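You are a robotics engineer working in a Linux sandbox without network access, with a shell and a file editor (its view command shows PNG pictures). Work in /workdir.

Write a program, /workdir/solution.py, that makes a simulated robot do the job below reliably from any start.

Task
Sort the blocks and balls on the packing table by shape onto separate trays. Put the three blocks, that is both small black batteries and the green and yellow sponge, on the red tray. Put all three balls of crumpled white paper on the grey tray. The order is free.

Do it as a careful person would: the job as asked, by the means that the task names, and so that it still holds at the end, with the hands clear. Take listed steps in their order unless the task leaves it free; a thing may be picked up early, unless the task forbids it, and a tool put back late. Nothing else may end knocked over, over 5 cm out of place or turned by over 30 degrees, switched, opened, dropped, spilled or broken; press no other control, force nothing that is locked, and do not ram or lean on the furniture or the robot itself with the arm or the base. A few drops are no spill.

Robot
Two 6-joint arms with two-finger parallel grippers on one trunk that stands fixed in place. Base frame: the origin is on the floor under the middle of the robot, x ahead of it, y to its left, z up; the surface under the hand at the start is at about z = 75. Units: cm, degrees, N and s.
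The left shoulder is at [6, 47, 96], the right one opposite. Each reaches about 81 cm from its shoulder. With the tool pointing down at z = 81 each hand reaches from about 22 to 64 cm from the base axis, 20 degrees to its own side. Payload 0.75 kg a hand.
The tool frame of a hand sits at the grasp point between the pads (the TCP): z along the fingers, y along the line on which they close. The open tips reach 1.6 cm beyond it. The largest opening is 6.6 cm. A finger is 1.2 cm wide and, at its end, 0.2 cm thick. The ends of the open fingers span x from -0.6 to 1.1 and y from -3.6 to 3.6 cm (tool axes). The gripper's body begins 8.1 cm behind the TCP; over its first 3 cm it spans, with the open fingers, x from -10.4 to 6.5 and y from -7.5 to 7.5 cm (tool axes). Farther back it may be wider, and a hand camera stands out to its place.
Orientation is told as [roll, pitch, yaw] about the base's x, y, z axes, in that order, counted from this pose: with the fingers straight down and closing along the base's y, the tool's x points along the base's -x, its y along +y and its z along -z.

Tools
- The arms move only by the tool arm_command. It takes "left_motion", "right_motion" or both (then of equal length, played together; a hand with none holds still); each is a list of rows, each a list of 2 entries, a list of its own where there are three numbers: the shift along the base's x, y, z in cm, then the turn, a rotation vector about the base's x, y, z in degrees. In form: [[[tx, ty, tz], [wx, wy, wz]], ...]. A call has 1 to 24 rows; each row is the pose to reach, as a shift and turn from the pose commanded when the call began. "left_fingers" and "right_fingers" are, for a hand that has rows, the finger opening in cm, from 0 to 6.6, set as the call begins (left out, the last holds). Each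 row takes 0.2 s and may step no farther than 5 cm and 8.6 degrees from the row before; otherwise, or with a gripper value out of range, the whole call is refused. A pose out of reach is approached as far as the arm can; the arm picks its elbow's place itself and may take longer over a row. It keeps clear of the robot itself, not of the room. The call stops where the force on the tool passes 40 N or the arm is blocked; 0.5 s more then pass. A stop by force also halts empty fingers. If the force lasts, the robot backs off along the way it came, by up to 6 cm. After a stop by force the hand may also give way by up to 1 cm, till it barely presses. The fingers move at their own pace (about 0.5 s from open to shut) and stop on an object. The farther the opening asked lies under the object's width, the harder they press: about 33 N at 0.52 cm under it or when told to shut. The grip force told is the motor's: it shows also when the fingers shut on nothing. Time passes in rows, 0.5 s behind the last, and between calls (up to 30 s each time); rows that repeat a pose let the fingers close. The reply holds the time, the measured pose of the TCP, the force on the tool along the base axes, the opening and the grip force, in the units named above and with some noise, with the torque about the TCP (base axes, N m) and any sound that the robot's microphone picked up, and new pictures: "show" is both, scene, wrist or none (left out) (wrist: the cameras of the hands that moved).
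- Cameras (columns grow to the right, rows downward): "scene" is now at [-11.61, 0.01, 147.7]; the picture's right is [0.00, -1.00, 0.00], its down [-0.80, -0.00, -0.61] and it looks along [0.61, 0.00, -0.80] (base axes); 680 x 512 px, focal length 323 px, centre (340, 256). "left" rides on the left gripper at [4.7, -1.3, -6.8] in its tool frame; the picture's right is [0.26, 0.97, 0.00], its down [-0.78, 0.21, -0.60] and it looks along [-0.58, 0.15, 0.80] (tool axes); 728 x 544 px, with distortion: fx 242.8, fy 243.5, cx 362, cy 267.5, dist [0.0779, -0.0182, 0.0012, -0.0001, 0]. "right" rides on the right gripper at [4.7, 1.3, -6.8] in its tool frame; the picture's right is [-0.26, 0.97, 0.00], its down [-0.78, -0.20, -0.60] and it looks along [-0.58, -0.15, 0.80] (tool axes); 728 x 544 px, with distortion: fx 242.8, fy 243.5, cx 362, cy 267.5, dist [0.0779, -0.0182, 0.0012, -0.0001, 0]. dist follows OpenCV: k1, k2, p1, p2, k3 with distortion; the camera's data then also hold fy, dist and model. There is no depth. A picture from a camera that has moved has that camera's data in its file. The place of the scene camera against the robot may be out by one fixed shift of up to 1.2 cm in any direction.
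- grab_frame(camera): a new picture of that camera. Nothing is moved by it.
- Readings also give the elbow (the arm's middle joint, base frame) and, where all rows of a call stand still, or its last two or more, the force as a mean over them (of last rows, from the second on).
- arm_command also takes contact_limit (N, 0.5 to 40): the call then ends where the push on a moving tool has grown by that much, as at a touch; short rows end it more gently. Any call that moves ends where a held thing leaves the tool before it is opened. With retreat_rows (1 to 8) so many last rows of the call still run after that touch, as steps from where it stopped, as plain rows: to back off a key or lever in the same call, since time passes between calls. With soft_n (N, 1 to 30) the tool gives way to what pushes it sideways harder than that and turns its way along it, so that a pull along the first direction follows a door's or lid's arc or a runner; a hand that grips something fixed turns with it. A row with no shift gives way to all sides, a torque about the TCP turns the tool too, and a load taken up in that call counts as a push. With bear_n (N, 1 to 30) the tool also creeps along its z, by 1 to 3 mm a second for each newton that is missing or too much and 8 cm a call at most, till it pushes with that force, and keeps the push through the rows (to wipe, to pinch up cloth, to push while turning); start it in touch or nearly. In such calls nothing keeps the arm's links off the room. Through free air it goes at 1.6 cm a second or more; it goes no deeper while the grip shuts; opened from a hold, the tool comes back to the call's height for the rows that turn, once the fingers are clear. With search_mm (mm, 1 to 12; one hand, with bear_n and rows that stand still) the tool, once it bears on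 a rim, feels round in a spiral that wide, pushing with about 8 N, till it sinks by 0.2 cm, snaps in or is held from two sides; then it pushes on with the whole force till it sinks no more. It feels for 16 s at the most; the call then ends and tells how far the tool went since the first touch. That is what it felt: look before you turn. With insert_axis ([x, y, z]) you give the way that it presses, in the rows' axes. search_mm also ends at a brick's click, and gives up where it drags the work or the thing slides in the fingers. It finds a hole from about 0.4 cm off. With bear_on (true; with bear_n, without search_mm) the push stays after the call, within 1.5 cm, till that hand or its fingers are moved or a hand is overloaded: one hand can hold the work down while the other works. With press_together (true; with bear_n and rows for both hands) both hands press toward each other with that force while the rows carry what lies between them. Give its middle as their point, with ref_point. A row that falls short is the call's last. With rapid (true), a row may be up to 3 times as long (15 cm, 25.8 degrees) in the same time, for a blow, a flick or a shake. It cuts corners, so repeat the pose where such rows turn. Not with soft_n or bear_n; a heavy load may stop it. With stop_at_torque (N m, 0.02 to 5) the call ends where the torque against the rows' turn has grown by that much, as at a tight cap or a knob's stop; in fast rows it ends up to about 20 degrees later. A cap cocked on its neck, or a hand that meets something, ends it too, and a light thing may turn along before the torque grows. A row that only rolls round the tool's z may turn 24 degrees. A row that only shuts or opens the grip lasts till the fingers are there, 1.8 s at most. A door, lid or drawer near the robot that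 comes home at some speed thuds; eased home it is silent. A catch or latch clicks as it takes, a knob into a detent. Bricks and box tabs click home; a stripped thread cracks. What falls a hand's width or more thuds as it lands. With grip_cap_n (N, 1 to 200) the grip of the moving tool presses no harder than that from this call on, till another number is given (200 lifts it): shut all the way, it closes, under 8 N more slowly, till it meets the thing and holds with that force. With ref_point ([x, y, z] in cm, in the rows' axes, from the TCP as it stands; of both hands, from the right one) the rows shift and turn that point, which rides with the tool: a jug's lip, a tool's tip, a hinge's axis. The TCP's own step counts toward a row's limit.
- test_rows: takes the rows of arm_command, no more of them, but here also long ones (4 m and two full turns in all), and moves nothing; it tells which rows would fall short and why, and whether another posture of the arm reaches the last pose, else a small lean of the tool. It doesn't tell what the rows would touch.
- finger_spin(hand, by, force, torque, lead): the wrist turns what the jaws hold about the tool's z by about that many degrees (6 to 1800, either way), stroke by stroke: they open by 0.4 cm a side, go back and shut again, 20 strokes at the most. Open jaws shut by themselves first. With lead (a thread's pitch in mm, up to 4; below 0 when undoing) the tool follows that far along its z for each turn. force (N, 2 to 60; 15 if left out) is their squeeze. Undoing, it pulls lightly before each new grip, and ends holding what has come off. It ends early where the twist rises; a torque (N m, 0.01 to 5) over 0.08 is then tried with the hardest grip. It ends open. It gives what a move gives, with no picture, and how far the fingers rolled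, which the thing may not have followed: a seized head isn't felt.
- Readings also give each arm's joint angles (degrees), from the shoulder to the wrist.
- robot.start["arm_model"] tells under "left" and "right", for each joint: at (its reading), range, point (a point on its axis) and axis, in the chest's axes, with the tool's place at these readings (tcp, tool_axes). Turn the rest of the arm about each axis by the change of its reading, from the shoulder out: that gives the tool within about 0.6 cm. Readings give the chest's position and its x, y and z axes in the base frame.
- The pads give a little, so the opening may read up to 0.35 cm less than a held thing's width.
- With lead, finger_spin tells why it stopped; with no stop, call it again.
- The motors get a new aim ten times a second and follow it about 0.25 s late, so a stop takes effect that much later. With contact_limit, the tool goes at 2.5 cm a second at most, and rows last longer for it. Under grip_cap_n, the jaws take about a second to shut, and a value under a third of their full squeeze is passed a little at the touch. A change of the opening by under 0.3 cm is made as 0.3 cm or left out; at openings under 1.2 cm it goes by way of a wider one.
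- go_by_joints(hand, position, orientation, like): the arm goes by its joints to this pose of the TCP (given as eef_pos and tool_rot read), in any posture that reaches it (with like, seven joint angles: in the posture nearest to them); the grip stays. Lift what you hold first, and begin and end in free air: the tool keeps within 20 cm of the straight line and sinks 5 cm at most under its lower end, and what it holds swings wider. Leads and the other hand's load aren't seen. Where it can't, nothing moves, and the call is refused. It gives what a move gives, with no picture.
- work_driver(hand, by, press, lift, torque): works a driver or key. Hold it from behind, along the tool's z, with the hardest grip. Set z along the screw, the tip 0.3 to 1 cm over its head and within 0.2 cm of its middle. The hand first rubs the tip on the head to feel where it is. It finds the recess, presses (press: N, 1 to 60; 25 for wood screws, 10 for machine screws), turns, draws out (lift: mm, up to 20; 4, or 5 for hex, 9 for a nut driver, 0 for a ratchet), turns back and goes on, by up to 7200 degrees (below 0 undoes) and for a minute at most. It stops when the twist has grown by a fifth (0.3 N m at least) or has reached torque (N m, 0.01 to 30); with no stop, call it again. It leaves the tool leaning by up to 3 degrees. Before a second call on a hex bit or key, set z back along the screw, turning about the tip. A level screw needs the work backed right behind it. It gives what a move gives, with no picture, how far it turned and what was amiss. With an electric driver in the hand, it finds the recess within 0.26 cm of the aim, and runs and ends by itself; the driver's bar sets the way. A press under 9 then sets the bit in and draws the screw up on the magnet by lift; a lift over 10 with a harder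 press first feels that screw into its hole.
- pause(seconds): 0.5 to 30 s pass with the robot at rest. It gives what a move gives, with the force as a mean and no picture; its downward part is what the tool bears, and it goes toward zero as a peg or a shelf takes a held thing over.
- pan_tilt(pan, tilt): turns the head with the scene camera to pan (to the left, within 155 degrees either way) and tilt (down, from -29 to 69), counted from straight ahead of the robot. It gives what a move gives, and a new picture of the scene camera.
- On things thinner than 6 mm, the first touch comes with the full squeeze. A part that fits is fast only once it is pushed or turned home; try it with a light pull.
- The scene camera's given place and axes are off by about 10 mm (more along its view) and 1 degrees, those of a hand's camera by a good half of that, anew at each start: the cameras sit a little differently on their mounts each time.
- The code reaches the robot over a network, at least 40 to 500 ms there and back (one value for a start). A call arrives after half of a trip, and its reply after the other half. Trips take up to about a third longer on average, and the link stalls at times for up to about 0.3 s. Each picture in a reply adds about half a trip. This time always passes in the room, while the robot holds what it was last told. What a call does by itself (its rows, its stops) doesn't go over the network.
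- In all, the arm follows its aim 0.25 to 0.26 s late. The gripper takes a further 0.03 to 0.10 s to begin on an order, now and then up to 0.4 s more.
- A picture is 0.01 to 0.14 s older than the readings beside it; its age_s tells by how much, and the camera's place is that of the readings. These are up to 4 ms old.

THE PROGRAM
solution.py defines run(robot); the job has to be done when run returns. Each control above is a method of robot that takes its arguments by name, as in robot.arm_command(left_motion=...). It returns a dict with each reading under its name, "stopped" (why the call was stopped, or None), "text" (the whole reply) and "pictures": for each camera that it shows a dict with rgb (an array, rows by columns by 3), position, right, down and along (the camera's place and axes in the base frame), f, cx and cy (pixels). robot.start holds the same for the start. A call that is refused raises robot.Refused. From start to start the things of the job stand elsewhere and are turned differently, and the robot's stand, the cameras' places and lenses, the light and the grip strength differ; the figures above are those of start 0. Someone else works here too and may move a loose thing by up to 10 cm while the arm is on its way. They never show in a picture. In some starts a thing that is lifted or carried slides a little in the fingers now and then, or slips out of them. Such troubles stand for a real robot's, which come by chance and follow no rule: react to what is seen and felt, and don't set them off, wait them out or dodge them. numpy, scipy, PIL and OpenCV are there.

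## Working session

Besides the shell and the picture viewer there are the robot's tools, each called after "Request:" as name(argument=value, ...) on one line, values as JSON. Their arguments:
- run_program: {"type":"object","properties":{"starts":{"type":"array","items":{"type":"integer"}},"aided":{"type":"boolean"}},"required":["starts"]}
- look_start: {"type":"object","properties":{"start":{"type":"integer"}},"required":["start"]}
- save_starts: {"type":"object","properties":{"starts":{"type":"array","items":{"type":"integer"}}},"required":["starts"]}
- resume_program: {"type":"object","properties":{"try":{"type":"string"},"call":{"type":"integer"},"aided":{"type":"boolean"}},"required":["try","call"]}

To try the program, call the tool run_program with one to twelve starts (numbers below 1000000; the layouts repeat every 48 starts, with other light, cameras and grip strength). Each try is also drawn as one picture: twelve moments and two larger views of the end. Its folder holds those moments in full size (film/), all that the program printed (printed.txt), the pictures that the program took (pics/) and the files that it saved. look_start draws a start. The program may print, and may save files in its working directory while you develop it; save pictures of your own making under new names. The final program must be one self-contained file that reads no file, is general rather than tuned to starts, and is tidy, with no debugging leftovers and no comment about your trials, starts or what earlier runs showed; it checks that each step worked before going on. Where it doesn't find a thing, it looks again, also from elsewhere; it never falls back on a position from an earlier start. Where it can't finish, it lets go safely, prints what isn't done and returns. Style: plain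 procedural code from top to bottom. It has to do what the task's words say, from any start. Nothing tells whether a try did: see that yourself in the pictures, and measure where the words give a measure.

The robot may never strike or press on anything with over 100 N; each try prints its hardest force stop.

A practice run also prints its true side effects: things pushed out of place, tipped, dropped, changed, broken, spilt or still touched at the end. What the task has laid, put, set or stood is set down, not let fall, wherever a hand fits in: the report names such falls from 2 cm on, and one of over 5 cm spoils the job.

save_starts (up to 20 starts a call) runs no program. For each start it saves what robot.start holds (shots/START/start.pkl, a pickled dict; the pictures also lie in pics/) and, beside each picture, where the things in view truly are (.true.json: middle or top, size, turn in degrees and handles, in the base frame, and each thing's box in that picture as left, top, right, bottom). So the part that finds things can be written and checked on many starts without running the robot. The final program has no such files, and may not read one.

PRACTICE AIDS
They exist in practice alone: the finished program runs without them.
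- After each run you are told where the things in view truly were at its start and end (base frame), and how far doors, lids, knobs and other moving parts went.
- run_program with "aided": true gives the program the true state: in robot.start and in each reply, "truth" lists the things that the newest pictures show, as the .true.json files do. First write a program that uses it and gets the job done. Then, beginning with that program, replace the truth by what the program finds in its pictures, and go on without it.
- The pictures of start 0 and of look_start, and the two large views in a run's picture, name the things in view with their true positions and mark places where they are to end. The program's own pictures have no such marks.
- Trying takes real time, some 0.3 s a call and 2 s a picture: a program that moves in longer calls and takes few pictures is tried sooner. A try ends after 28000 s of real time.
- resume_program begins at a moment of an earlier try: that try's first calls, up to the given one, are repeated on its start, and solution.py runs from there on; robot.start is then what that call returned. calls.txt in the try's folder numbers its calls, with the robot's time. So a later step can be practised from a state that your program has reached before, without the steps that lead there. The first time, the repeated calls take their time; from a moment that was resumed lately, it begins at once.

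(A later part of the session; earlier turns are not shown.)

View /workdir/dev/m0.png

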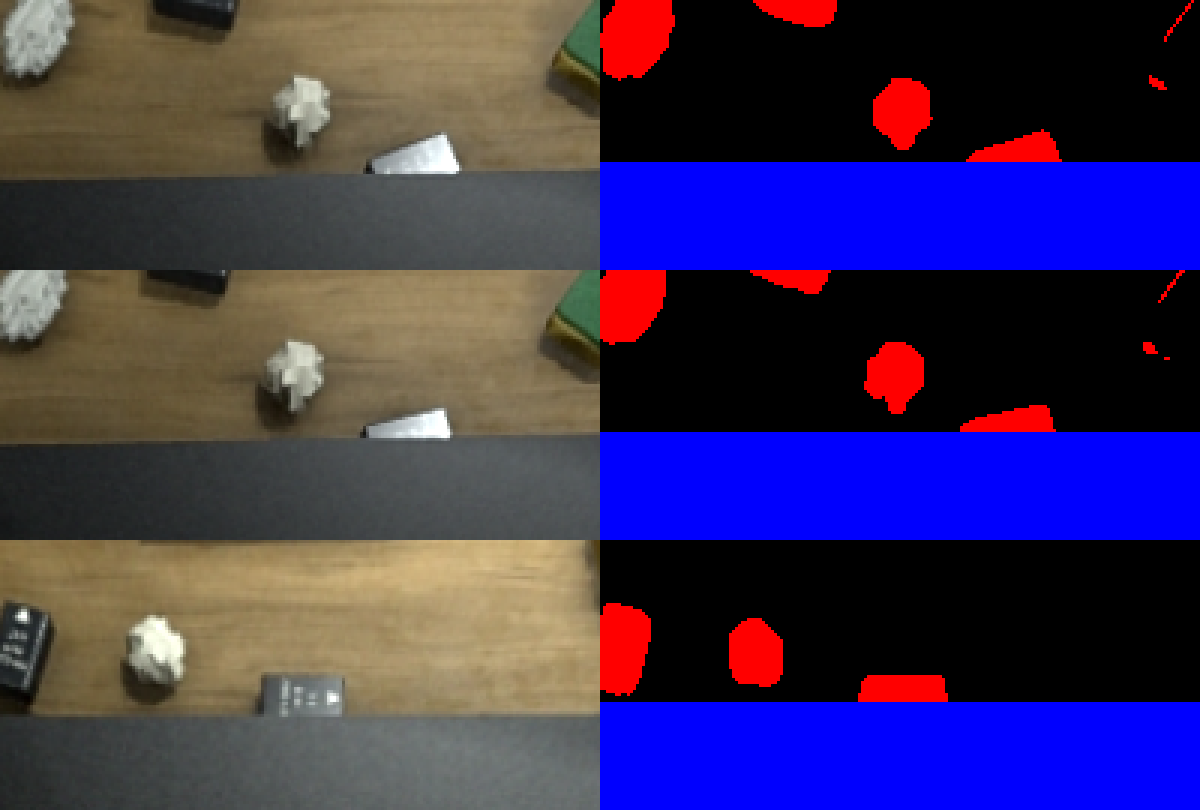

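```bash
cd /workdir && cat dev/build.sh && wc -l parts/*.py && cat parts/0_head.py parts/a_camera.py parts/b_see.py
```

```text
cd /workdir; cat parts/0_head.py parts/a_camera.py parts/b_see.py parts/c_plan.py parts/d_move.py > dev/sol.py
if [ "$1" = final ]; then cp dev/sol.py solution.py; else sed '/ahead, aside, below = np.array/r dev/slide_line.txt' dev/sol.py > solution.py; cat dev/wrap.py >> solution.py; fi; python3 -m py_compile solution.py
   57 parts/0_head.py
   94 parts/a_camera.py
  357 parts/b_see.py
  276 parts/c_plan.py
  495 parts/d_move.py
 1279 total
"""Sort the blocks onto the red tray and the paper balls onto the grey tray.

Each round looks at the table with the scene camera, plans one transfer, homes in on
the thing with the hand's camera, and sets it down by feel. Units: cm, degrees, N.
"""
import contextlib
import itertools

import cv2
import numpy as np
from scipy import ndimage
from scipy.optimize import least_squares, minimize
from scipy.spatial.transform import Rotation

# The work. "round" is the radius of a thing's corners, "force" the grip to hold it with.
TABLE = 75.0
TRAYS = {"red": {"size": (34.0, 22.0), "top": 80.0, "round": 0.0},
         "grey": {"size": (24.0, 20.0), "top": 78.0, "round": 0.0}}
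TRAY_FLOOR = 0.35
PER_TRAY = 3
KINDS = {"sponge": {"count": 1, "size": (9.0, 6.0), "top": 78.2, "round": 0.5, "tray": "red", "force": 8},
         "sponge on edge": {"count": 1, "size": (9.0, 3.2), "top": 81.3, "round": 0.5, "tray": "red", "force": 8},
         "battery": {"count": 2, "size": (7.0, 4.0), "top": 78.0, "round": 0.0, "tray": "red", "force": 20},
         "long ball": {"count": 1, "size": (9.0, 5.0), "top": 79.0, "round": 2.3, "tray": "grey", "force": 10},
         "ball": {"count": 2, "size": (5.5, 5.2), "top": 79.5, "round": 2.5, "tray": "grey", "force": 10}}

# The robot. Points of the hand are in tool axes, those of a finger from its inner face.
HANDS = {"left": 1, "right": -1}
SHOULDER = np.array([6.0, 47.0, 96.0])
ARM_LENGTH, REACH, EASY_REACH, WRIST = 60.6, 59.0, 56.3, 20.0
DECK_EDGE, DECK_TOP = 18.0, 83.5
OPEN = 6.6
UP = np.array([0.0, 0.0, 1.0])
DOWN = np.diag([-1.0, 1.0, -1.0])
FINGER_EDGES = (((1.3, 1.29, -0.9), (0.8, 0.19, 1.6), 14),
                ((0.8, 0.0, 1.6), (-0.19, 0.0, 1.6), 5),
                ((-0.19, 0.0, 1.6), (-1.28, 0.3, -1.4), 14))
FINGER = np.vstack([np.linspace(*ends, 4) for ends in (
    ((-0.4, 0.2, 1.6), (-1.0, 1.0, -0.5)), ((-1.2, 1.2, -1.2), (-2.4, 2.0, -4.5)),
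    ((0.9, 0.2, 1.6), (1.3, 1.1, -0.5)), ((1.6, 1.4, -1.3), (2.9, 2.1, -4.0)))])
BODY = np.array([(x, y, -6.8) for x in (-2.5, 2.5) for y in (-7.5, 7.5)]
                + [(x, y, z) for x, z in ((5.0, -6.7), (6.5, -7.7), (-10.4, -8.1), (-7.0, -8.1))
                   for y in (-2.0, 2.0)] + [(4.0, 0.0, -9.5)])

# The moves.
GRIP_HEIGHT = 77.5
DIP, PAD_MIDDLE = 0.3, 0.25
CARRY_HEIGHT = 86.0
LOOK_BACK = 11.0
END_GRIP, SHALLOW_GRIP, RUN_UP, SKIM, SHOVE = 2.4, 3.3, 8.0, 1.4, 3.5
LEANS = np.arange(-10.0, 40.1, 2.0)
RELAY_COST = 3.0
TOO_COSTLY = 60.0
TRIES, TRIES_IN_TRAY = 8, 2
ROUNDS = 30


# ---------------------------------------------------------------- cameras

def camera_of(picture, mount=np.zeros(6)):
    """A picture with its lens and pose. mount corrects the pose: a shift in cm
    and a turn in degrees, both along the camera's own axes."""
    axes = np.array([picture["right"], picture["down"], picture["along"]], float)
    fx, fy = picture["f"], picture.get("fy", picture["f"])
    return {"rgb": picture["rgb"],
            "lens": np.array([[fx, 0, picture["cx"]], [0, fy, picture["cy"]], [0, 0, 1.0]]),
            "dist": np.array(picture.get("dist", np.zeros(5)), float),
            "at": np.array(picture["position"], float) + mount[:3] @ axes,
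            "axes": Rotation.from_rotvec(mount[3:], degrees=True).as_matrix() @ axes}


def project(cam, points):
    """Pixels of points (..., 3); far outside the picture for those out of view."""
    local = (np.asarray(points, float) - cam["at"]) @ cam["axes"].T
    depth = np.maximum(local[..., 2], 1e-3)
    x, y = local[..., 0] / depth, local[..., 1] / depth
    r2 = x * x + y * y
    k1, k2, p1, p2 = cam["dist"][:4]
    gain = 1 + k1 * r2 + k2 * r2 * r2
    bent = np.stack([x * gain + 2 * p1 * x * y + p2 * (r2 + 2 * x * x),
                     y * gain + 2 * p2 * x * y + p1 * (r2 + 2 * y * y)], -1)
    pixels = bent * np.diag(cam["lens"])[:2] + cam["lens"][:2, 2]
    return np.where((r2 < 3.4)[..., None], pixels, -1000.0)


def sample(image, pixels):
    return ndimage.map_coordinates(image, [pixels[..., 1], pixels[..., 0]], order=1, mode="nearest")


def find_edges(image, pixels, normals, reach):
    """The steepest rise of the image along each normal."""
    steps = np.arange(-reach - 1, reach + 1.01, 0.25)
    profile = sample(image, pixels[:, None] + normals[:, None] * steps[:, None])
    rise = profile[:, 8:] - profile[:, :-8]
    return pixels + normals * steps[4:-4][rise.argmax(1)][:, None]


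def finger_outline(cam, tcp, axes, opening=OPEN):
    """Pixels and outward normals along the outline of the fingers' ends."""
    pixels, normals = [], []
    for side in (1, -1):
        for start, end, count in FINGER_EDGES:
            line = np.linspace(start, end, count + 2)[1:-1] + [0, opening / 2, 0]
            seen = project(cam, tcp + (line * [1, side, 1]) @ axes.T)
            along = np.gradient(seen, axis=-2)
            along /= np.linalg.norm(along, axis=-1, keepdims=True) + 1e-9
            pixels.append(seen)
            normals.append(along[..., ::-1] * [-side, side])
    return np.concatenate(pixels, -2), np.concatenate(normals, -2)


def fit_mount(pictures, tcp, axes):
    """How a hand's camera really sits on the hand, given the hand's pose in the first of some pictures.
    In their mean only the dark fingers stay sharp."""
    brightness = np.log(cv2.GaussianBlur(np.mean([picture["rgb"] for picture in pictures], (0, 3)), (0, 0), 1.0) + 30)

    def outline(mount):
        return finger_outline(camera_of(pictures[0], mount), tcp, axes)

    def contrast(pixels, normals, reach):
        step = sample(brightness, pixels + reach * normals) - sample(brightness, pixels - reach * normals)
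        return np.clip(step, -1, 0.5).sum(-1)

    def refined(mount):
        for reach in (7, 5, 3):
            pixels, normals = outline(mount)
            edges = find_edges(brightness, pixels, normals, reach)
            mount = least_squares(lambda m: np.r_[((outline(m)[0] - edges) * normals).sum(1), m],
                                  mount, loss="cauchy", f_scale=0.8).x
        return mount

    cam, mounts = camera_of(pictures[0]), []
    for depth in np.arange(-3, 3.1, 0.5):
        shifts = at_height(grid(-2, 2, -2, 2, 0.12).reshape(-1, 2), depth)
        scores = contrast(*finger_outline({**cam, "at": cam["at"] + shifts[:, None] @ cam["axes"]}, tcp, axes), 4)
        mounts.append((scores.max(), np.r_[shifts[scores.argmax()], 0, 0, 0]))
    mounts = [refined(mount) for _, mount in sorted(mounts, key=lambda pair: -pair[0])[:4]]
    return max(mounts, key=lambda mount: contrast(*outline(mount), 2))


def finger_mask(cam, tcp, axes, opening):
    """The pixels that the fingers, and the hand behind them, may cover."""
    height, width = cam["rgb"].shape[:2]
    mask = np.zeros((height, width), np.uint8)
    outlines = sorted(np.split(finger_outline(cam, tcp, axes, opening)[0], 2), key=lambda line: line[:, 0].mean())
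    for outline, side in zip(outlines, (0, width)):
        foot = outline[-1] + 4 * (outline[-1] - outline[-8])
        polygon = np.vstack([outline, foot, (side, height + 200), (side, outline[0, 1] - 25)])
        cv2.fillPoly(mask, [polygon.round().astype(np.int32)], 1)
    return morph(mask, cv2.MORPH_DILATE, disc(3))


# ---------------------------------------------------------------- seeing

def heading(yaw):
    """Unit vectors along and across a yaw (or an array of them)."""
    cos, sin = np.cos(np.radians(yaw)), np.sin(np.radians(yaw))
    return np.stack([cos, sin], -1), np.stack([-sin, cos], -1)


def make_box(at, yaw, size, top):
    """Trays, things and obstacles are all boxes that stand on the table."""
    return {"at": np.array(at, float), "yaw": yaw, "size": size, "top": top, "round": 0.0}


def box_distance(points, box):
    """Signed distance of points (..., 2) from a box's outline."""
    offset = points - box["at"]
    along, across = (np.abs(offset[..., 0] * axis[..., 0] + offset[..., 1] * axis[..., 1]) - size / 2 + box["round"]
                     for axis, size in zip(heading(box["yaw"]), box["size"]))
    outside = np.hypot(np.maximum(along, 0), np.maximum(across, 0))
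    return outside + np.minimum(np.maximum(along, across), 0) - box["round"]


def box_corners(middle, yaw, size, heights):
    along, across = heading(yaw)
    return np.array([[*(middle + i * size[0] / 2 * along + j * size[1] / 2 * across), z]
                     for i in (-1, 1) for j in (-1, 1) for z in heights])


def grid(x0, x1, y0, y1, cell):
    return np.stack(np.meshgrid(np.arange(x0, x1, cell), np.arange(y0, y1, cell), indexing="ij"), -1)


def at_height(xy, z):
    return np.concatenate([xy, np.full(np.shape(xy)[:-1] + (1,), z)], -1)


def disc(radius):
    return cv2.getStructuringElement(cv2.MORPH_ELLIPSE, (2 * int(round(radius)) + 1,) * 2)


def morph(mask, operation, kernel):
    return cv2.morphologyEx(mask.astype(np.uint8), operation, kernel) > 0


def top_view(cam, image, cells, z):
    """The image as it falls on the cells at height z; zero where they are out of view."""
    pixels = project(cam, at_height(cells, z)).astype(np.float32)
    return cv2.remap(image.astype(np.float32), pixels, None, cv2.INTER_LINEAR)


def add_colours(cam, blur, clear=None):
    """Adds to a camera its clear pixels and three log-colour planes, counted from the wood of
    the table so that light and colour cast drop out: warm (red against blue), green and light."""
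    rgb = cv2.GaussianBlur(cam["rgb"].astype(np.float32), (0, 0), blur) + 0.7
    red, green, blue = np.log(rgb).transpose(2, 0, 1)
    colours = np.dstack([red - blue, green - (red + blue) / 2, np.log(rgb.mean(2))])
    cam["clear"] = np.ones(red.shape, bool) if clear is None else clear
    table = grid(22, 62, -55, 45, 0.5)
    seen = top_view(cam, colours, table, TABLE)[top_view(cam, cam["clear"], table, TABLE) > 0.99]
    wood = seen[(seen[:, 0] > 0.25) & (np.abs(seen[:, 1] - 0.1) < 0.14)]
    cam["colours"] = colours - (np.median(wood, 0) if len(wood) > 30 else [0.56, 0.11, 4.4])
    return cam


def cell_size(cells):
    return cells[1, 0, 0] - cells[0, 0, 0]


def on_level(cam, points, level):
    """Where the camera's rays through the points meet a level."""
    return cam["at"][:2] + (points[:, :2] - cam["at"][:2]) * (cam["at"][2] - level) / (cam["at"][2] - points[:, 2:])


def cover(cam, cells, level, points):
    """How far each cell of a top view lies within the outline of a convex body, from 0 to 1."""
    corners = (on_level(cam, points, level) - cells[0, 0])[:, ::-1] / cell_size(cells)
    hull = cv2.convexHull(np.clip(corners * 16, -1e6, 1e6).astype(np.int32))
    return cv2.fillConvexPoly(np.zeros(cells.shape[:2], np.uint8), hull, 255, cv2.LINE_AA, 4) / np.float32(255)


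def body_of(thing):
    """Points of a tray's or thing's body, or of its upper layer if it has one, and of its upper face."""
    at, yaw, top = thing["at"], thing["yaw"], thing["top"]
    if thing["round"] < 2:
        return [box_corners(at, yaw, thing["size"], z) for z in ([top - thing.get("layer", top - TABLE), top], [top])]
    turn, rise = np.meshgrid(np.radians(np.arange(0, 360, 20)), np.radians([-25, 0, 25, 50, 75]))
    ring = np.c_[(np.cos(turn) * np.cos(rise)).ravel(), (np.sin(turn) * np.cos(rise)).ravel()]
    points = np.c_[at + (ring * thing["size"] / 2) @ np.array(heading(yaw)),
                   TABLE + (top - TABLE) * (1 + np.sin(rise).ravel()) / 2]
    return points, points


def fit_body(cam, cells, level, thing, own, ground, stiffness, walls, afloat=False):
    """Shifts and turns a tray or thing, and if afloat also lifts it, until it covers the cells of its own colour and
    none of the ground. Cells that are neither may hide it. walls tells how much these two count on its walls,
    which may mirror the ground. Returns it with the areas that speak for and against it."""
    cell, lever = cell_size(cells), np.radians(thing["size"][0] / 2)
    masks = [cv2.GaussianBlur(mask.astype(np.float32), (0, 0), 0.3 / cell) * cell ** 2 for mask in (own, ground)]

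    def changed(change):
        return {**thing, "at": thing["at"] + change[:2], "yaw": thing["yaw"] + change[2] / lever,
                "top": thing["top"] + change[3:].sum()}

    def areas(change):
        body, face = (cover(cam, cells, level, points) for points in body_of(changed(change)))
        return [share * np.vdot(mask, body) + (1 - share) * np.vdot(mask, face) for mask, share in zip(masks, walls)]

    def misfit(change):
        covered, clash = areas(change)
        return clash - covered + stiffness * np.linalg.norm(change)

    change = np.zeros(3 + afloat)
    for reach in (2.0, -0.6):
        simplex = change + reach * np.eye(len(change) + 1, len(change), -1)
        change = minimize(misfit, change, method="Nelder-Mead",
                          options={"initial_simplex": simplex, "xatol": 0.02, "fatol": 0.02}).x
    covered, clash = areas(change)
    return {**changed(change), "covered": covered, "clash": clash + masks[0].sum() - covered}


def tray_colour(colours, name):
    warm, green, light = np.moveaxis(colours, -1, 0)
    if name == "red":
        return (green < -0.23) & (warm > -0.1) & (light > -2.5)
    return (warm < -0.42) & (warm > -0.8) & (np.abs(green + 0.08) < 0.08) & (light > -0.9)


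def wood_colour(colours):
    warm, green, light = np.moveaxis(colours, -1, 0)
    return (warm > -0.22) & (np.abs(green) < 0.12) & (light > -1.2)


def paleness(colours):
    """How much cooler than the wood a colour is. The table's own light warms whatever lies in shadow."""
    return -colours[..., 0] - 0.17 * np.clip(colours[..., 2], -1.2, 0.4)


def scourer_colour(colours):
    """Green against red tells the sponge's top from the wood, in gloss and shadow too. The darker
    a pixel, the greener it has to be, as grain tints black things."""
    warm, green, light = np.moveaxis(colours, -1, 0)
    return (green - warm / 2 > 0.26) & (green > -0.025 + 0.15 * np.maximum(-1 - light, 0))


def fit_sponge(cam, sponge, near):
    """Follows the sponge from where it was last seen, mainly by its part near a place. Its apparent size tells
    its height against the hand."""
    (x, y), level = sponge["at"], sponge["top"]
    cells = grid(x - 9, x + 9, y - 9, y + 9, 0.06)
    colours = top_view(cam, cam["colours"], cells, level)
    weight = (top_view(cam, cam["clear"], cells, level) > 0.99) * np.where(colours[..., 2] > -2.8, 1, 0.4)
    weight /= 1 + (np.linalg.norm(cells - near, axis=-1) / 6) ** 4
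    own = scourer_colour(colours)
    return fit_body(cam, cells, level, {**sponge, "layer": 0.8}, own * weight, ~own * weight, 0.02, (1, 1), afloat=True)


def fit_tray(cam, tray, near, radius, spare=0.0):
    """Fits a tray to what a camera shows of it, mainly within a radius of a place. Where
    a thing lies at that place, its colour is not taken for the tray's within the distance to spare."""
    (x, y), level = tray["at"], tray["top"]
    cells = grid(x - 28, x + 26, y - 22, y + 22, 0.2)
    colours = top_view(cam, cam["colours"], cells, level)
    clear = top_view(cam, cam["clear"], cells, level) > 0.99
    distance = np.linalg.norm(cells - near, axis=-1)
    weight = clear / (1 + (distance / radius) ** 4)
    own, ground = tray_colour(colours, tray["name"]) & clear & (distance >= spare), wood_colour(colours)
    depth = -box_distance(cells, tray)
    if tray["name"] == "red":
        ground |= tray_colour(colours, "grey") & (depth < 3) & (colours[..., 2] < 0.4)
    else:
        if (own & (depth > 3)).any():
            own &= colours[..., 2] < np.median(colours[own & (depth > 3), 2]) + 0.25
        own = morph(own, cv2.MORPH_OPEN, disc(2))
        ground |= (np.abs(colours[..., 1] + 0.03) > 0.2) & (colours[..., 2] > -1.2) & (depth < 3)
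    return fit_body(cam, cells, level, tray, own * weight, ground * weight, 0.3, (0.7, 0.7))


def find_trays(cam):
    """Both trays, or None. Each is the patch of its colour and size that stands out best from what
    lies around it; the grey one is sought just left of the red one, as the scale and the mailer are grey too."""
    cell, trays = 0.5, {}
    cells = grid(15, 105, -65, 65, cell)
    for name, tray in TRAYS.items():
        mask = tray_colour(top_view(cam, cam["colours"], cells, tray["top"]), name).astype(float)
        size = np.array(tray["size"]) / cell
        inside, around = (ndimage.uniform_filter(mask, window.astype(int)) for window in (size, size + 8))
        score = inside * size.prod() * 2.5 - around * (size + 8).prod() * 1.5
        if trays:
            offset = cells - trays["red"]["at"]
            score[(np.linalg.norm(offset, axis=-1) > 40) | (offset[..., 1] < 0)] = -np.inf
        best = np.unravel_index(score.argmax(), score.shape)
        if inside[best] < 0.5:
            return None
        trays[name] = fit_tray(cam, {"name": name, "at": cells[best], "yaw": 0.0, **tray},
                               cells[best] - [tray["size"][0] / 2, 0], 18.0)
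    return trays


def separate(mask, cell):
    """The blobs of a mask, with those that touch at a waist taken apart."""
    labels, count = ndimage.label(mask)
    for label in range(1, count + 1):
        blob = labels == label
        if blob.sum() * cell ** 2 < 6:
            continue
        depth = ndimage.distance_transform_edt(blob) * cell
        for waist in (0.8, 1.1, 1.4, 1.7, 2.0, 2.3):
            cores, number = ndimage.label(depth > waist)
            deep = [i for i in range(1, number + 1) if depth[cores == i].max() > max(waist + 0.3, 1.5)]
            if len(deep) > 1:
                nearest = np.argmin([ndimage.distance_transform_edt(cores != i) for i in deep], 0)
                yield from (blob & (nearest == i) for i in range(len(deep)))
                break
        else:
            yield blob


def measure(points):
    """Middle, yaw, length and width of a set of points, taken across its narrowest way."""
    hull = cv2.convexHull(points.astype(np.float32))[:, 0].astype(float)
    yaws = np.arange(-90, 90, 0.5)
    yaw = yaws[np.ptp(hull @ heading(yaws)[1].T, axis=0).argmin()]
    axes = np.array(heading(yaw))
    local = hull @ axes.T
    return (local.max(0) + local.min(0)) / 2 @ axes, yaw, *np.ptp(local, axis=0)


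def identify(cam, cells, level, blob, colours, ground, kinds, known):
    """Which of the kinds a blob of the top view shows, and where it lies; None if it has no thing's size.
    Shape and colour decide, and so does what is known to lie there or elsewhere, as far as that was sure."""
    cell = cell_size(cells)
    middle, yaw, length, width = measure(cells[blob])
    area = blob.sum() * cell ** 2
    least, longest = (20, 20) if "sponge" in kinds else (10, 14)
    if not (least < area < 100 and length < longest and 2 < width < 11):
        return None
    crop = tuple(slice(max(int(i.min() - 4 / cell), 0), int(i.max() + 4 / cell)) for i in np.nonzero(blob))
    cells, blob, colours, ground = cells[crop], blob[crop], colours[crop], ground[crop]
    core = morph(blob, cv2.MORPH_ERODE, disc(0.4 / cell))
    around = morph(blob, cv2.MORPH_DILATE, disc(3 / cell)) & ~morph(blob, cv2.MORPH_DILATE, disc(1 / cell)) & ground
    _, green, light = np.median(colours[core], 0)
    hints = {"battery": -200 * (green + 0.085) - 6 * (light - (np.median(colours[around, 2]) if around.any() else 0)),
             "sponge": 20 * max(scourer_colour(colours[blob]).mean() - 0.35, 0)}
    # Gloss on the wood beside a plain thing is pale too, but less so.
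    own = blob if "sponge" in kinds else blob * np.clip(5 * paleness(colours) - 1.1, 0, 1)
    fits, scores = [], np.zeros(len(kinds))
    for i, kind in enumerate(kinds):
        olds = [old for old in known if old["kind"] == kind]
        here = same_place({"at": middle}, olds, 3.5) or {"yaw": yaw, "sure": 0.0}
        rivals = sorted((old["sure"] for old in olds if old is not here), reverse=True)[KINDS[kind]["count"] - 1:]
        guesses = [{"kind": kind, "at": middle, "yaw": guess, **KINDS[kind]} for guess in {yaw, here["yaw"]}]
        fits.append(min((fit_body(cam, cells, level, guess, own, ground, 0.1, (1, 0)) for guess in guesses),
                        key=lambda fit: fit["clash"]))
        scores[i] = hints.get(kind, 0) - 16.5 * fits[i]["clash"] / area + here["sure"] - max(rivals, default=0)
    ranked = np.sort(np.r_[scores, scores.max() - 4])
    best = fits[scores.argmax()]
    body = cover(cam, cells, level, body_of(best)[0])
    return {**best, "sure": ranked[-1] - ranked[-2], "shown": (body * (blob | ground)).sum() / max(body.sum(), 1)}


def off_table(cells, wood):
    """The cells before the table's front edge, where the floor shows. A hidden edge is taken to run on sideways."""
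    labels, _ = ndimage.label(morph(wood, cv2.MORPH_OPEN, disc(0.5 / cell_size(cells))))
    wood = (np.bincount(labels.ravel())[labels] * cell_size(cells) ** 2 > 15) & (labels > 0)
    if not wood.any():
        return wood
    points = np.argwhere(wood)
    points = np.vstack([points, points[0] + [(100, -1000), (100, 1000)]])
    table = cv2.fillConvexPoly(np.zeros(wood.shape, np.uint8), cv2.convexHull(points[:, ::-1].astype(np.int32)), 1)
    return ~np.maximum.accumulate(table > 0) & (cells[..., 0] < DECK_EDGE + 10)


def table_front(cam):
    """The x from which on the scene camera sees the table."""
    cells = grid(DECK_EDGE, DECK_EDGE + 15, -40, 40, 0.25)
    wood = wood_colour(top_view(cam, cam["colours"], cells, TABLE))
    return cells[np.argmax(wood.mean(1) > 0.4), 0, 0]


def same_place(thing, others, within=4.0):
    """The nearest of the others, if it lies at the thing's place."""
    near = [(np.linalg.norm(other["at"] - thing["at"]), i) for i, other in enumerate(others)]
    return others[min(near)[1]] if near and min(near)[0] < within else None


def find_things(cam, cells, trays, known=()):
    """The things that a camera shows within the cells."""
    cell, level = cell_size(cells), 78.0
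    colours = top_view(cam, cam["colours"], cells, level)
    warm, green, light = np.moveaxis(colours, -1, 0)
    clear = top_view(cam, cam["clear"], cells, level) > 0.99
    for box in robot_boxes():
        if box["top"] < cam["at"][2] - 2:
            clear &= cover(cam, cells, level, body_of(box)[0]) == 0
    spongy = clear & (green > 0.13) & (light > -1.6)
    clear &= spongy | ~off_table(cells, clear & wood_colour(colours))
    pale = paleness(colours) > 0.26
    plain = clear & pale & ~spongy
    # The grey tray, and whatever else is plain and wider than any thing, is furniture.
    # Things on it or beside it stand out by their brightness.
    grey = trays["grey"]
    furniture = ndimage.distance_transform_edt(ndimage.binary_fill_holes(plain)) * cell > 4.3
    furniture = (ndimage.distance_transform_edt(~furniture) * cell < 5.3) & furniture.any()
    furniture |= cover(cam, cells, level, body_of({**grey, "size": np.add(grey["size"], 2)})[0]) > 0
    shade = np.clip(128 + 40 * np.where(clear, light, 0), 0, 255).astype(np.uint8)
    base = np.maximum(cv2.medianBlur(shade, 2 * int(8 / cell) + 1), ndimage.grey_opening(shade, int(7 / cell)))
    contrast = (shade - base.astype(float)) / 40
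    plain &= ~furniture | (contrast > 0.18) | (contrast < -1.2)
    things = []
    for mask, kinds, prior in ((spongy, ["sponge", "sponge on edge"], ()),
                               (plain, ["battery", "long ball", "ball"], known)):
        solid = ndimage.binary_fill_holes(morph(mask, cv2.MORPH_CLOSE, disc(0.25 / cell)))
        for blob in separate(morph(solid, cv2.MORPH_OPEN, disc(0.7 / cell)), cell):
            place = cells[blob].mean(0)
            distinct = tray_under(place, trays) and (mask is spongy or np.percentile(np.abs(contrast[blob]), 80) > 0.38)
            shadow = np.median(warm[blob]) > 0.35
            if in_work_area(place, trays) and not shadow and (furniture[blob].mean() < 0.6 or distinct):
                ground = clear & ~solid & (bool(distinct) | ~(furniture & pale))
                things.append(identify(cam, cells, level, blob, colours, ground, kinds, prior))
    things = sorted(filter(None, things), key=lambda thing: -thing["sure"])
    return [thing for i, thing in enumerate(things) if not same_place(thing, things[:i], 2.5)]


def tray_under(xy, trays):
    """The name of the tray that a place lies in, or None. The far walls are not seen as exactly as the others."""
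    places = xy - np.array([(0, 0), (1, 0)])
    return next((name for name, tray in trays.items() if box_distance(places, tray).min() < -1.5), None)


def stock_front(trays):
    """Where the stock begins that stands to the right of the trays."""
    return trays["grey"]["at"][0] - 7.5


def in_work_area(xy, trays):
    """Whether a place is in a tray or on the free table before the trays and what stands beside them."""
    grey = trays["grey"]
    front = grey["at"][0] - grey["size"][0] / 2 + 0.5 if xy[1] > grey["at"][1] - 12 else stock_front(trays)
    return (DECK_EDGE < xy[0] < front and abs(xy[1]) < 58) or tray_under(xy, trays) is not None


def find_overhangs(cam, tray):
    """Boxes round whatever reaches over the tray's rim from outside."""
    cell, z = 0.4, tray["top"] + 0.8
    x, y = tray["at"]
    cells = grid(x - 24, x + 24, y - 22, y + 22, cell)
    warm, _, light = np.moveaxis(top_view(cam, cam["colours"], cells, z), -1, 0)
    depth = -box_distance(cells, tray)
    labels, count = ndimage.label(morph((warm < -0.2) & (light > 0.55) & (depth > -4), cv2.MORPH_OPEN, disc(1)))
    boxes = []
    for blob in (labels == i for i in range(1, count + 1)):
        if depth[blob].max() > 0.8 and depth[blob].min() < -3 and blob.sum() * cell ** 2 > 40:
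            middle, yaw, length, width = measure(cells[blob])
            boxes.append(make_box(middle, yaw, (length, width), z + 0.2))
    return boxes
```

```bash
cd /workdir && cat parts/c_plan.py
```

```text
# ---------------------------------------------------------------- planning
# The tool's turn is [yaw, lean, roll]. Leaning, the fingers point out along the yaw;
# rolling, the left finger rises. All functions here also take arrays of poses.

def wrap(angle, period=360.0):
    return (angle + period / 2) % period - period / 2


def make_turn(yaw, lean, roll=0.0):
    return np.stack(np.broadcast_arrays(yaw, lean, roll), -1).astype(float)


def tool_axes(turn):
    """The tool's axes as the columns of a matrix."""
    along, across = (at_height(axis, 0.0) for axis in heading(turn[..., 0]))
    lean, roll = np.radians(turn[..., 1:2]), np.radians(turn[..., 2:3])
    across, up = np.cos(roll) * across + np.sin(roll) * UP, np.cos(roll) * UP - np.sin(roll) * across
    fingers = np.sin(lean) * along - np.cos(lean) * up
    return np.stack([np.cross(across, fingers), across, fingers], -1)


def backed_off(tcp, turn, distance):
    return tcp - distance * tool_axes(turn)[..., 2]


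def bearing(hand, xy):
    """The yaw in which a place lies from a hand's shoulder."""
    offset = np.asarray(xy)[..., :2] - SHOULDER[:2] * [1, HANDS[hand]]
    return np.degrees(np.arctan2(offset[..., 1], offset[..., 0]))


def strain(hand, tcp, turn):
    """The cost of a pose to the arm, infinite near its joints' limits. A stretched arm costs, as the
    friction in its elbow then reads as a force large enough to stop it."""
    fingers = tool_axes(turn)[..., 2]
    wrist = tcp - WRIST * fingers
    offset = wrist - SHOULDER * [1, HANDS[hand], 1]
    span = np.linalg.norm(offset, axis=-1)
    slope = (np.arcsin(offset[..., 2] / span) - np.arccos(np.minimum(span / ARM_LENGTH, 1)))[..., None]
    forearm = np.cos(slope) * at_height(heading(bearing(hand, wrist))[0], 0.0) + np.sin(slope) * UP
    bend = np.degrees(np.arccos(np.clip((forearm * fingers).sum(-1), -1, 1)))
    twist = wrap(turn[..., 0] - bearing(hand, wrist))
    fits = (span < REACH) & (span > 16) & (bend > 18) & (bend < 118) & (np.abs(twist) < 150)
    return np.where(fits, (np.maximum(span - EASY_REACH, 0) / 1.5) ** 2, np.inf)


def clearance(points, boxes):
    """The least distance of a set of points (..., n, 3) from the boxes."""
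    least = 10.0
    for box in boxes:
        aside, above = box_distance(points[..., :2], box), points[..., 2] - box["top"]
        gap = np.hypot(np.maximum(aside, 0), np.maximum(above, 0)) + np.minimum(np.maximum(aside, above), 0)
        least = np.minimum(least, gap.min(-1))
    return least


def gap_between(first, second):
    """The gap between two boxes on the table, below zero where they overlap."""
    offset = second["at"] - first["at"]
    direct = offset / (np.linalg.norm(offset, axis=-1, keepdims=True) + 1e-9)

    def extent(box, way):
        return box["round"] + sum(np.abs((way * axis).sum(-1)) * (size / 2 - box["round"])
                                  for axis, size in zip(heading(box["yaw"]), box["size"]))

    return np.max([np.abs((offset * way).sum(-1)) - extent(first, way) - extent(second, way)
                   for way in (direct, *heading(first["yaw"]), *heading(second["yaw"]))], 0)


def crowding(gap, wanted):
    """The cost of having less room than wanted."""
    return 4 * np.maximum(wanted - gap, 0) ** 2 + 12 * np.maximum(0.5 - gap, 0)


def finger_points(opening):
    return np.vstack([(FINGER + [0, opening / 2, 0]) * [1, side, 1] for side in (1, -1)])


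def placed(points, tcp, turn):
    return tcp[..., None, :] + points @ np.swapaxes(tool_axes(turn), -1, -2)


def narrow_opening(kind):
    return min(OPEN, KINDS[kind]["size"][1] + 1.5)


def robot_boxes():
    """The robot's deck and the bases of its arms."""
    bases = [make_box(SHOULDER[:2] * [1, side], 0.0, (17, 17), 100.0) for side in HANDS.values()]
    return bases + [make_box([DECK_EDGE - 20, 0], 0.0, (40, 200), DECK_TOP)]


def fixed_boxes(trays):
    """The trays' walls, the stock that stands to the right of the trays, and the scale to their left."""
    boxes = []
    for tray in trays.values():
        (length, width), (along, across) = tray["size"], heading(tray["yaw"])
        for offset, size in ((along * (length / 2 - 0.2), (0.4, width)), (across * (width / 2 - 0.2), (length, 0.4))):
            boxes += [make_box(tray["at"] + side * offset, tray["yaw"], size, tray["top"]) for side in (1, -1)]
    right = trays["red"]["at"][1] - trays["red"]["size"][1] / 2
    return boxes + [make_box([stock_front(trays) + 20, right - 21], 0.0, (40, 40), 81.0),
                    make_box(trays["grey"]["at"] + [8.5, 40], 0.0, (40, 40), 77.0)]


def short_of(xy, yaw, offset):
    return xy - offset * heading(yaw)[0]


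def grip_point(xy, turn, offset):
    """Where the TCP goes to grip a thing, with the lower fingertip just clear of the table."""
    pads = at_height(short_of(xy, turn[..., 0], offset), GRIP_HEIGHT - 0.6)
    return backed_off(pads, turn, 0.6 + np.abs(turn[..., 2:]) / 32)


def grip_cost(hand, offset, kind, xy, turn, boxes):
    """The cost of getting the fingers round a thing and lifting it. With an offset, they slide in from its end."""
    tcp = grip_point(xy, turn, offset)
    path = [backed_off(tcp, turn, back) for back in (0, LOOK_BACK / 3, LOOK_BACK)]
    if offset:
        path += [grip_point(xy, turn, np.sign(offset) * share * RUN_UP) for share in (0.65, 1)]
    fingers, body = (np.min([clearance(placed(points, place, turn), boxes) for place in path], 0)
                     for points in (finger_points(narrow_opening(kind)), BODY))
    path.append(at_height(tcp[..., :2], CARRY_HEIGHT))
    return crowding(fingers, 1.1) + crowding(body, 1.5) + np.max([strain(hand, place, turn) for place in path], 0)


def grip_options(hand, offset, thing, boxes):
    """For each lean, the best turn to grip a thing with and its cost. A roll lifts a finger
    clear of what stands beside the thing. A way that failed there before costs more, and so does
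    sliding in where that may shove the thing toward the table's front edge."""
    kind = thing["kind"]
    yaws = thing["yaw"] + np.arange(0, 360, 15 if kind == "ball" else 180)
    rolls = (0,) if kind == "sponge" else (-20, -10, 0, 10, 20)
    turn = make_turn(*np.meshgrid(yaws, LEANS, rolls)).reshape(len(LEANS), -1, 3)
    yaw, lean, roll = np.moveaxis(turn, -1, 0)
    cost = (lean / 22) ** 2 + (roll / 11) ** 2 + 0.6 * (wrap(yaw - bearing(hand, thing["at"])) / 120) ** 2
    cost += 0.15 * np.sin(np.radians(yaw - thing["yaw"])) ** 2
    cost += (offset < 0) * (1.5 + (np.maximum(lean, 0) / 8) ** 2)
    if offset:
        cost += crowding(thing["at"][0] + np.sign(offset) * SHOVE * np.cos(np.radians(yaw)) - thing["edge"], 4.0)
    for tried_hand, tried_turn, extra in thing["tried"]:
        cost += (tried_hand == hand) * extra * np.exp(-((wrap(turn - tried_turn) / [40, 20, 10]) ** 2).sum(-1))
    cost += grip_cost(hand, offset, kind, thing["at"], turn, boxes)
    return cost.min(1), turn[np.arange(len(LEANS)), cost.argmin(1)]


def put_options(hand, offset, kind, spots, yaws, boxes, room):
    """The ways to set a thing down on the spots, each with the lean that suits it best.
    Returns places, turns and costs."""
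    xy, yaw = np.repeat(spots, len(yaws), 0), np.tile(np.array(yaws, float), len(spots))
    gap = np.min([gap_between({**KINDS[kind], "at": xy, "yaw": yaw}, box) for box in boxes], 0)
    xy, yaw, gap = xy[gap > 0.4], yaw[gap > 0.4], gap[gap > 0.4]
    leans = LEANS[LEANS >= 0]
    cost = strain(hand, at_height(short_of(xy, yaw, offset), CARRY_HEIGHT)[:, None], make_turn(yaw[:, None], leans))
    cost += (leans / 22) ** 2 + (leans / 34) ** 8
    turn, cost = make_turn(yaw, leans[cost.argmin(1)]), cost.min(1)
    xy, turn, gap, cost = (a[np.isfinite(cost)] for a in (xy, turn, gap, cost))
    tcp = at_height(short_of(xy, turn[:, 0], offset), GRIP_HEIGHT + TRAY_FLOOR)
    cost += 0.6 * crowding(gap, room) + (wrap(turn[:, 0] - bearing(hand, xy)) / (22 if kind == "sponge" else 160)) ** 2
    cost += 0.6 * crowding(clearance(placed(finger_points(narrow_opening(kind)), tcp, turn), boxes), 1.2)
    cost += crowding(clearance(placed(BODY, tcp, turn), boxes), 1.3)
    return xy, turn, cost


def tray_options(hand, offset, thing, view):
    """The ways to set a thing down in its tray."""
    tray = view["trays"][thing["tray"]]
    length, width = tray["size"]
    local = grid(-length / 2 + 3, 6, -width / 2 + 3, width / 2 - 2.9, 0.7).reshape(-1, 2)
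    boxes = view["fixed"] + view["done"]
    boxes += [other for other in view["todo"] if other is not thing and tray_under(other["at"], view["trays"])]
    return put_options(hand, offset, thing["kind"], tray["at"] + local @ np.array(heading(tray["yaw"])),
                       tray["yaw"] - HANDS[hand] * np.arange(-15, 91, 15), boxes, 2.4)


def match_leans(kind, costs, put_lean):
    """A thing comes down tilted by the change of the lean. For each put, the cheapest grip."""
    tilt = np.abs(put_lean[:, None] - LEANS)
    scale, most = (40, 40) if kind == "ball" else (11, 16)
    cost = np.where(tilt <= most, costs + (tilt / scale) ** 2, np.inf)
    return cost.min(1), cost.argmin(1)


def obstacles(view, thing, shift=0.0):
    """What stands round a thing, shifted as the thing's own place has been corrected, and the robot.
    A tray that the thing is not in counts as solid, lest its wall be gripped along with the thing."""
    others = view["fixed"] + [other for other in view["todo"] + view["done"] if other is not thing]
    others += [tray for tray in view["trays"].values() if box_distance(thing["at"], tray) > 0]
    return [{**box, "at": box["at"] + shift} for box in others] + robot_boxes()


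def transfers(thing, offsets, view):
    """The cheapest ways for a thing into its tray, about one for each spot. Where "via" is set,
    the thing has to be laid out first, by that hand and with that offset."""
    kind, boxes = thing["kind"], obstacles(view, thing)
    grips = {grasp: grip_options(*grasp, thing, boxes) for grasp in itertools.product(HANDS, offsets)}
    via = min(grips, key=lambda grasp: grips[grasp][0].min())
    best = {}
    for (hand, offset), (costs, turns) in grips.items():
        xy, turn, cost = tray_options(hand, offset, thing, view)
        direct, index = match_leans(kind, costs, turn[:, 1])
        relayed = match_leans(kind, (LEANS / 22) ** 2, turn[:, 1])[0] + grips[via][0].min()
        relayed += RELAY_COST * (1 + 3 * thing["relayed"] + 3 * (offset < 0) + (kind == "sponge"))
        total = cost + np.minimum(direct, relayed)
        for i in np.argsort(total)[:np.sum(total < TOO_COSTLY)]:
            best.setdefault((hand, offset, *np.round(xy[i] / 1.4), round(turn[i, 0] / 30)),
                            {"thing": thing, "hand": hand, "offset": offset, "cost": total[i], "floor": TRAY_FLOOR,
                             "via": via if relayed[i] < direct[i] else None, "delay": total[i] - cost[i],
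                             "grip": turns[index[i]], "put": (xy[i], turn[i])})
    return sorted(best.values(), key=lambda way: way["cost"])[:260]


def hindrance(first, second):
    """For each pair of ways, the cost of how near the first's thing and fingers come to the second's thing."""
    (xy, turn), (other_xy, other_turn) = (map(np.array, zip(*(way["put"] for way in ways))) for ways in (first, second))
    kind, other = first[0]["thing"]["kind"], second[0]["thing"]
    gap = gap_between({**KINDS[kind], "at": xy[:, None], "yaw": turn[:, :1]},
                      {**other, "at": other_xy, "yaw": other_turn[:, 0]})
    tcp = at_height(short_of(xy, turn[:, 0], np.array([[way["offset"]] for way in first])), GRIP_HEIGHT)
    fingers = placed(finger_points(narrow_opening(kind)), tcp, turn)
    room = clearance(fingers[:, None], [{**other, "at": other_xy[:, None], "yaw": other_turn[:, :1]}])
    return 0.6 * crowding(gap, 2.2) + 0.6 * crowding(room, 1.2) + TOO_COSTLY * (gap < 0.4)


def share_tray(options):
    """One way for each thing, such that all of them fit the tray together at the least cost.
    A way's "delay" grows with the trouble that taking it first would make."""
    count = len(options)
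    total = np.zeros([1] * count, np.float32)
    for i, ways in enumerate(options):
        costs = np.array([way["cost"] for way in ways], np.float32)
        total = total + np.expand_dims(costs, [k for k in range(count) if k != i])
    for i, j in itertools.combinations(range(count), 2):
        pair = np.minimum(hindrance(options[i], options[j]), hindrance(options[j], options[i]).T).astype(np.float32)
        total += np.expand_dims(pair, [k for k in range(count) if k not in (i, j)])
    chosen = [ways[i] for ways, i in zip(options, np.unravel_index(total.argmin(), total.shape))]
    for way, other in itertools.permutations(chosen, 2):
        way["delay"] += (hindrance([other], [way]) - hindrance([way], [other])).item()
    return chosen


def relay(way, boxes):
    """A transfer that lays the thing on free table, lined up for the hand that takes it on."""
    thing, (giver, offset), taker = way["thing"], way["via"], way["hand"]
    spots = grid(28, 43, -24, 25, 1.5).reshape(-1, 2)
    xy, turn, cost = put_options(giver, offset, thing["kind"], spots, np.arange(-180, 180, 15), boxes, 3.5)
    costs, turns = grip_options(giver, offset, thing, boxes)
    direct, index = match_leans(thing["kind"], costs, turn[:, 1])
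    askew = wrap(turn[:, 0] - bearing(taker, xy), 180)
    next_turn = make_turn(bearing(taker, xy) + askew, max(way["put"][1][1] - 4, 0.0))
    cost += direct + (askew / 30) ** 2
    cost += sum(grip_cost(taker, way["offset"], thing["kind"], xy + [shift, 0], next_turn, boxes) for shift in (-1, 1))
    if not (cost < TOO_COSTLY).any():
        return None
    i = cost.argmin()
    return {"thing": thing, "hand": giver, "offset": offset, "cost": cost[i], "floor": 0.0, "via": way["via"],
            "grip": turns[index[i]], "put": (xy[i], turn[i])}


def plan(view):
    """The next transfer, or None. Things that gave trouble come last. The sponge is taken
    by an end while that can be done, all else by its middle."""
    chosen = []
    for name in view["trays"]:
        options = []
        for thing in [thing for thing in view["todo"] if thing["tray"] == name][:PER_TRAY]:
            by_end = thing["kind"] == "sponge" and len(thing["tried"]) < TRIES - 2
            options.append(by_end and transfers(thing, (END_GRIP, -END_GRIP), view) or transfers(thing, (0,), view))
        if any(options):
            chosen += share_tray([ways for ways in options if ways])
    for way in sorted(chosen, key=lambda way: (len(way["thing"]["tried"]), way["delay"])):
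        way = relay(way, obstacles(view, way["thing"])) if way["via"] else way
        if way:
            return way
    return None
```

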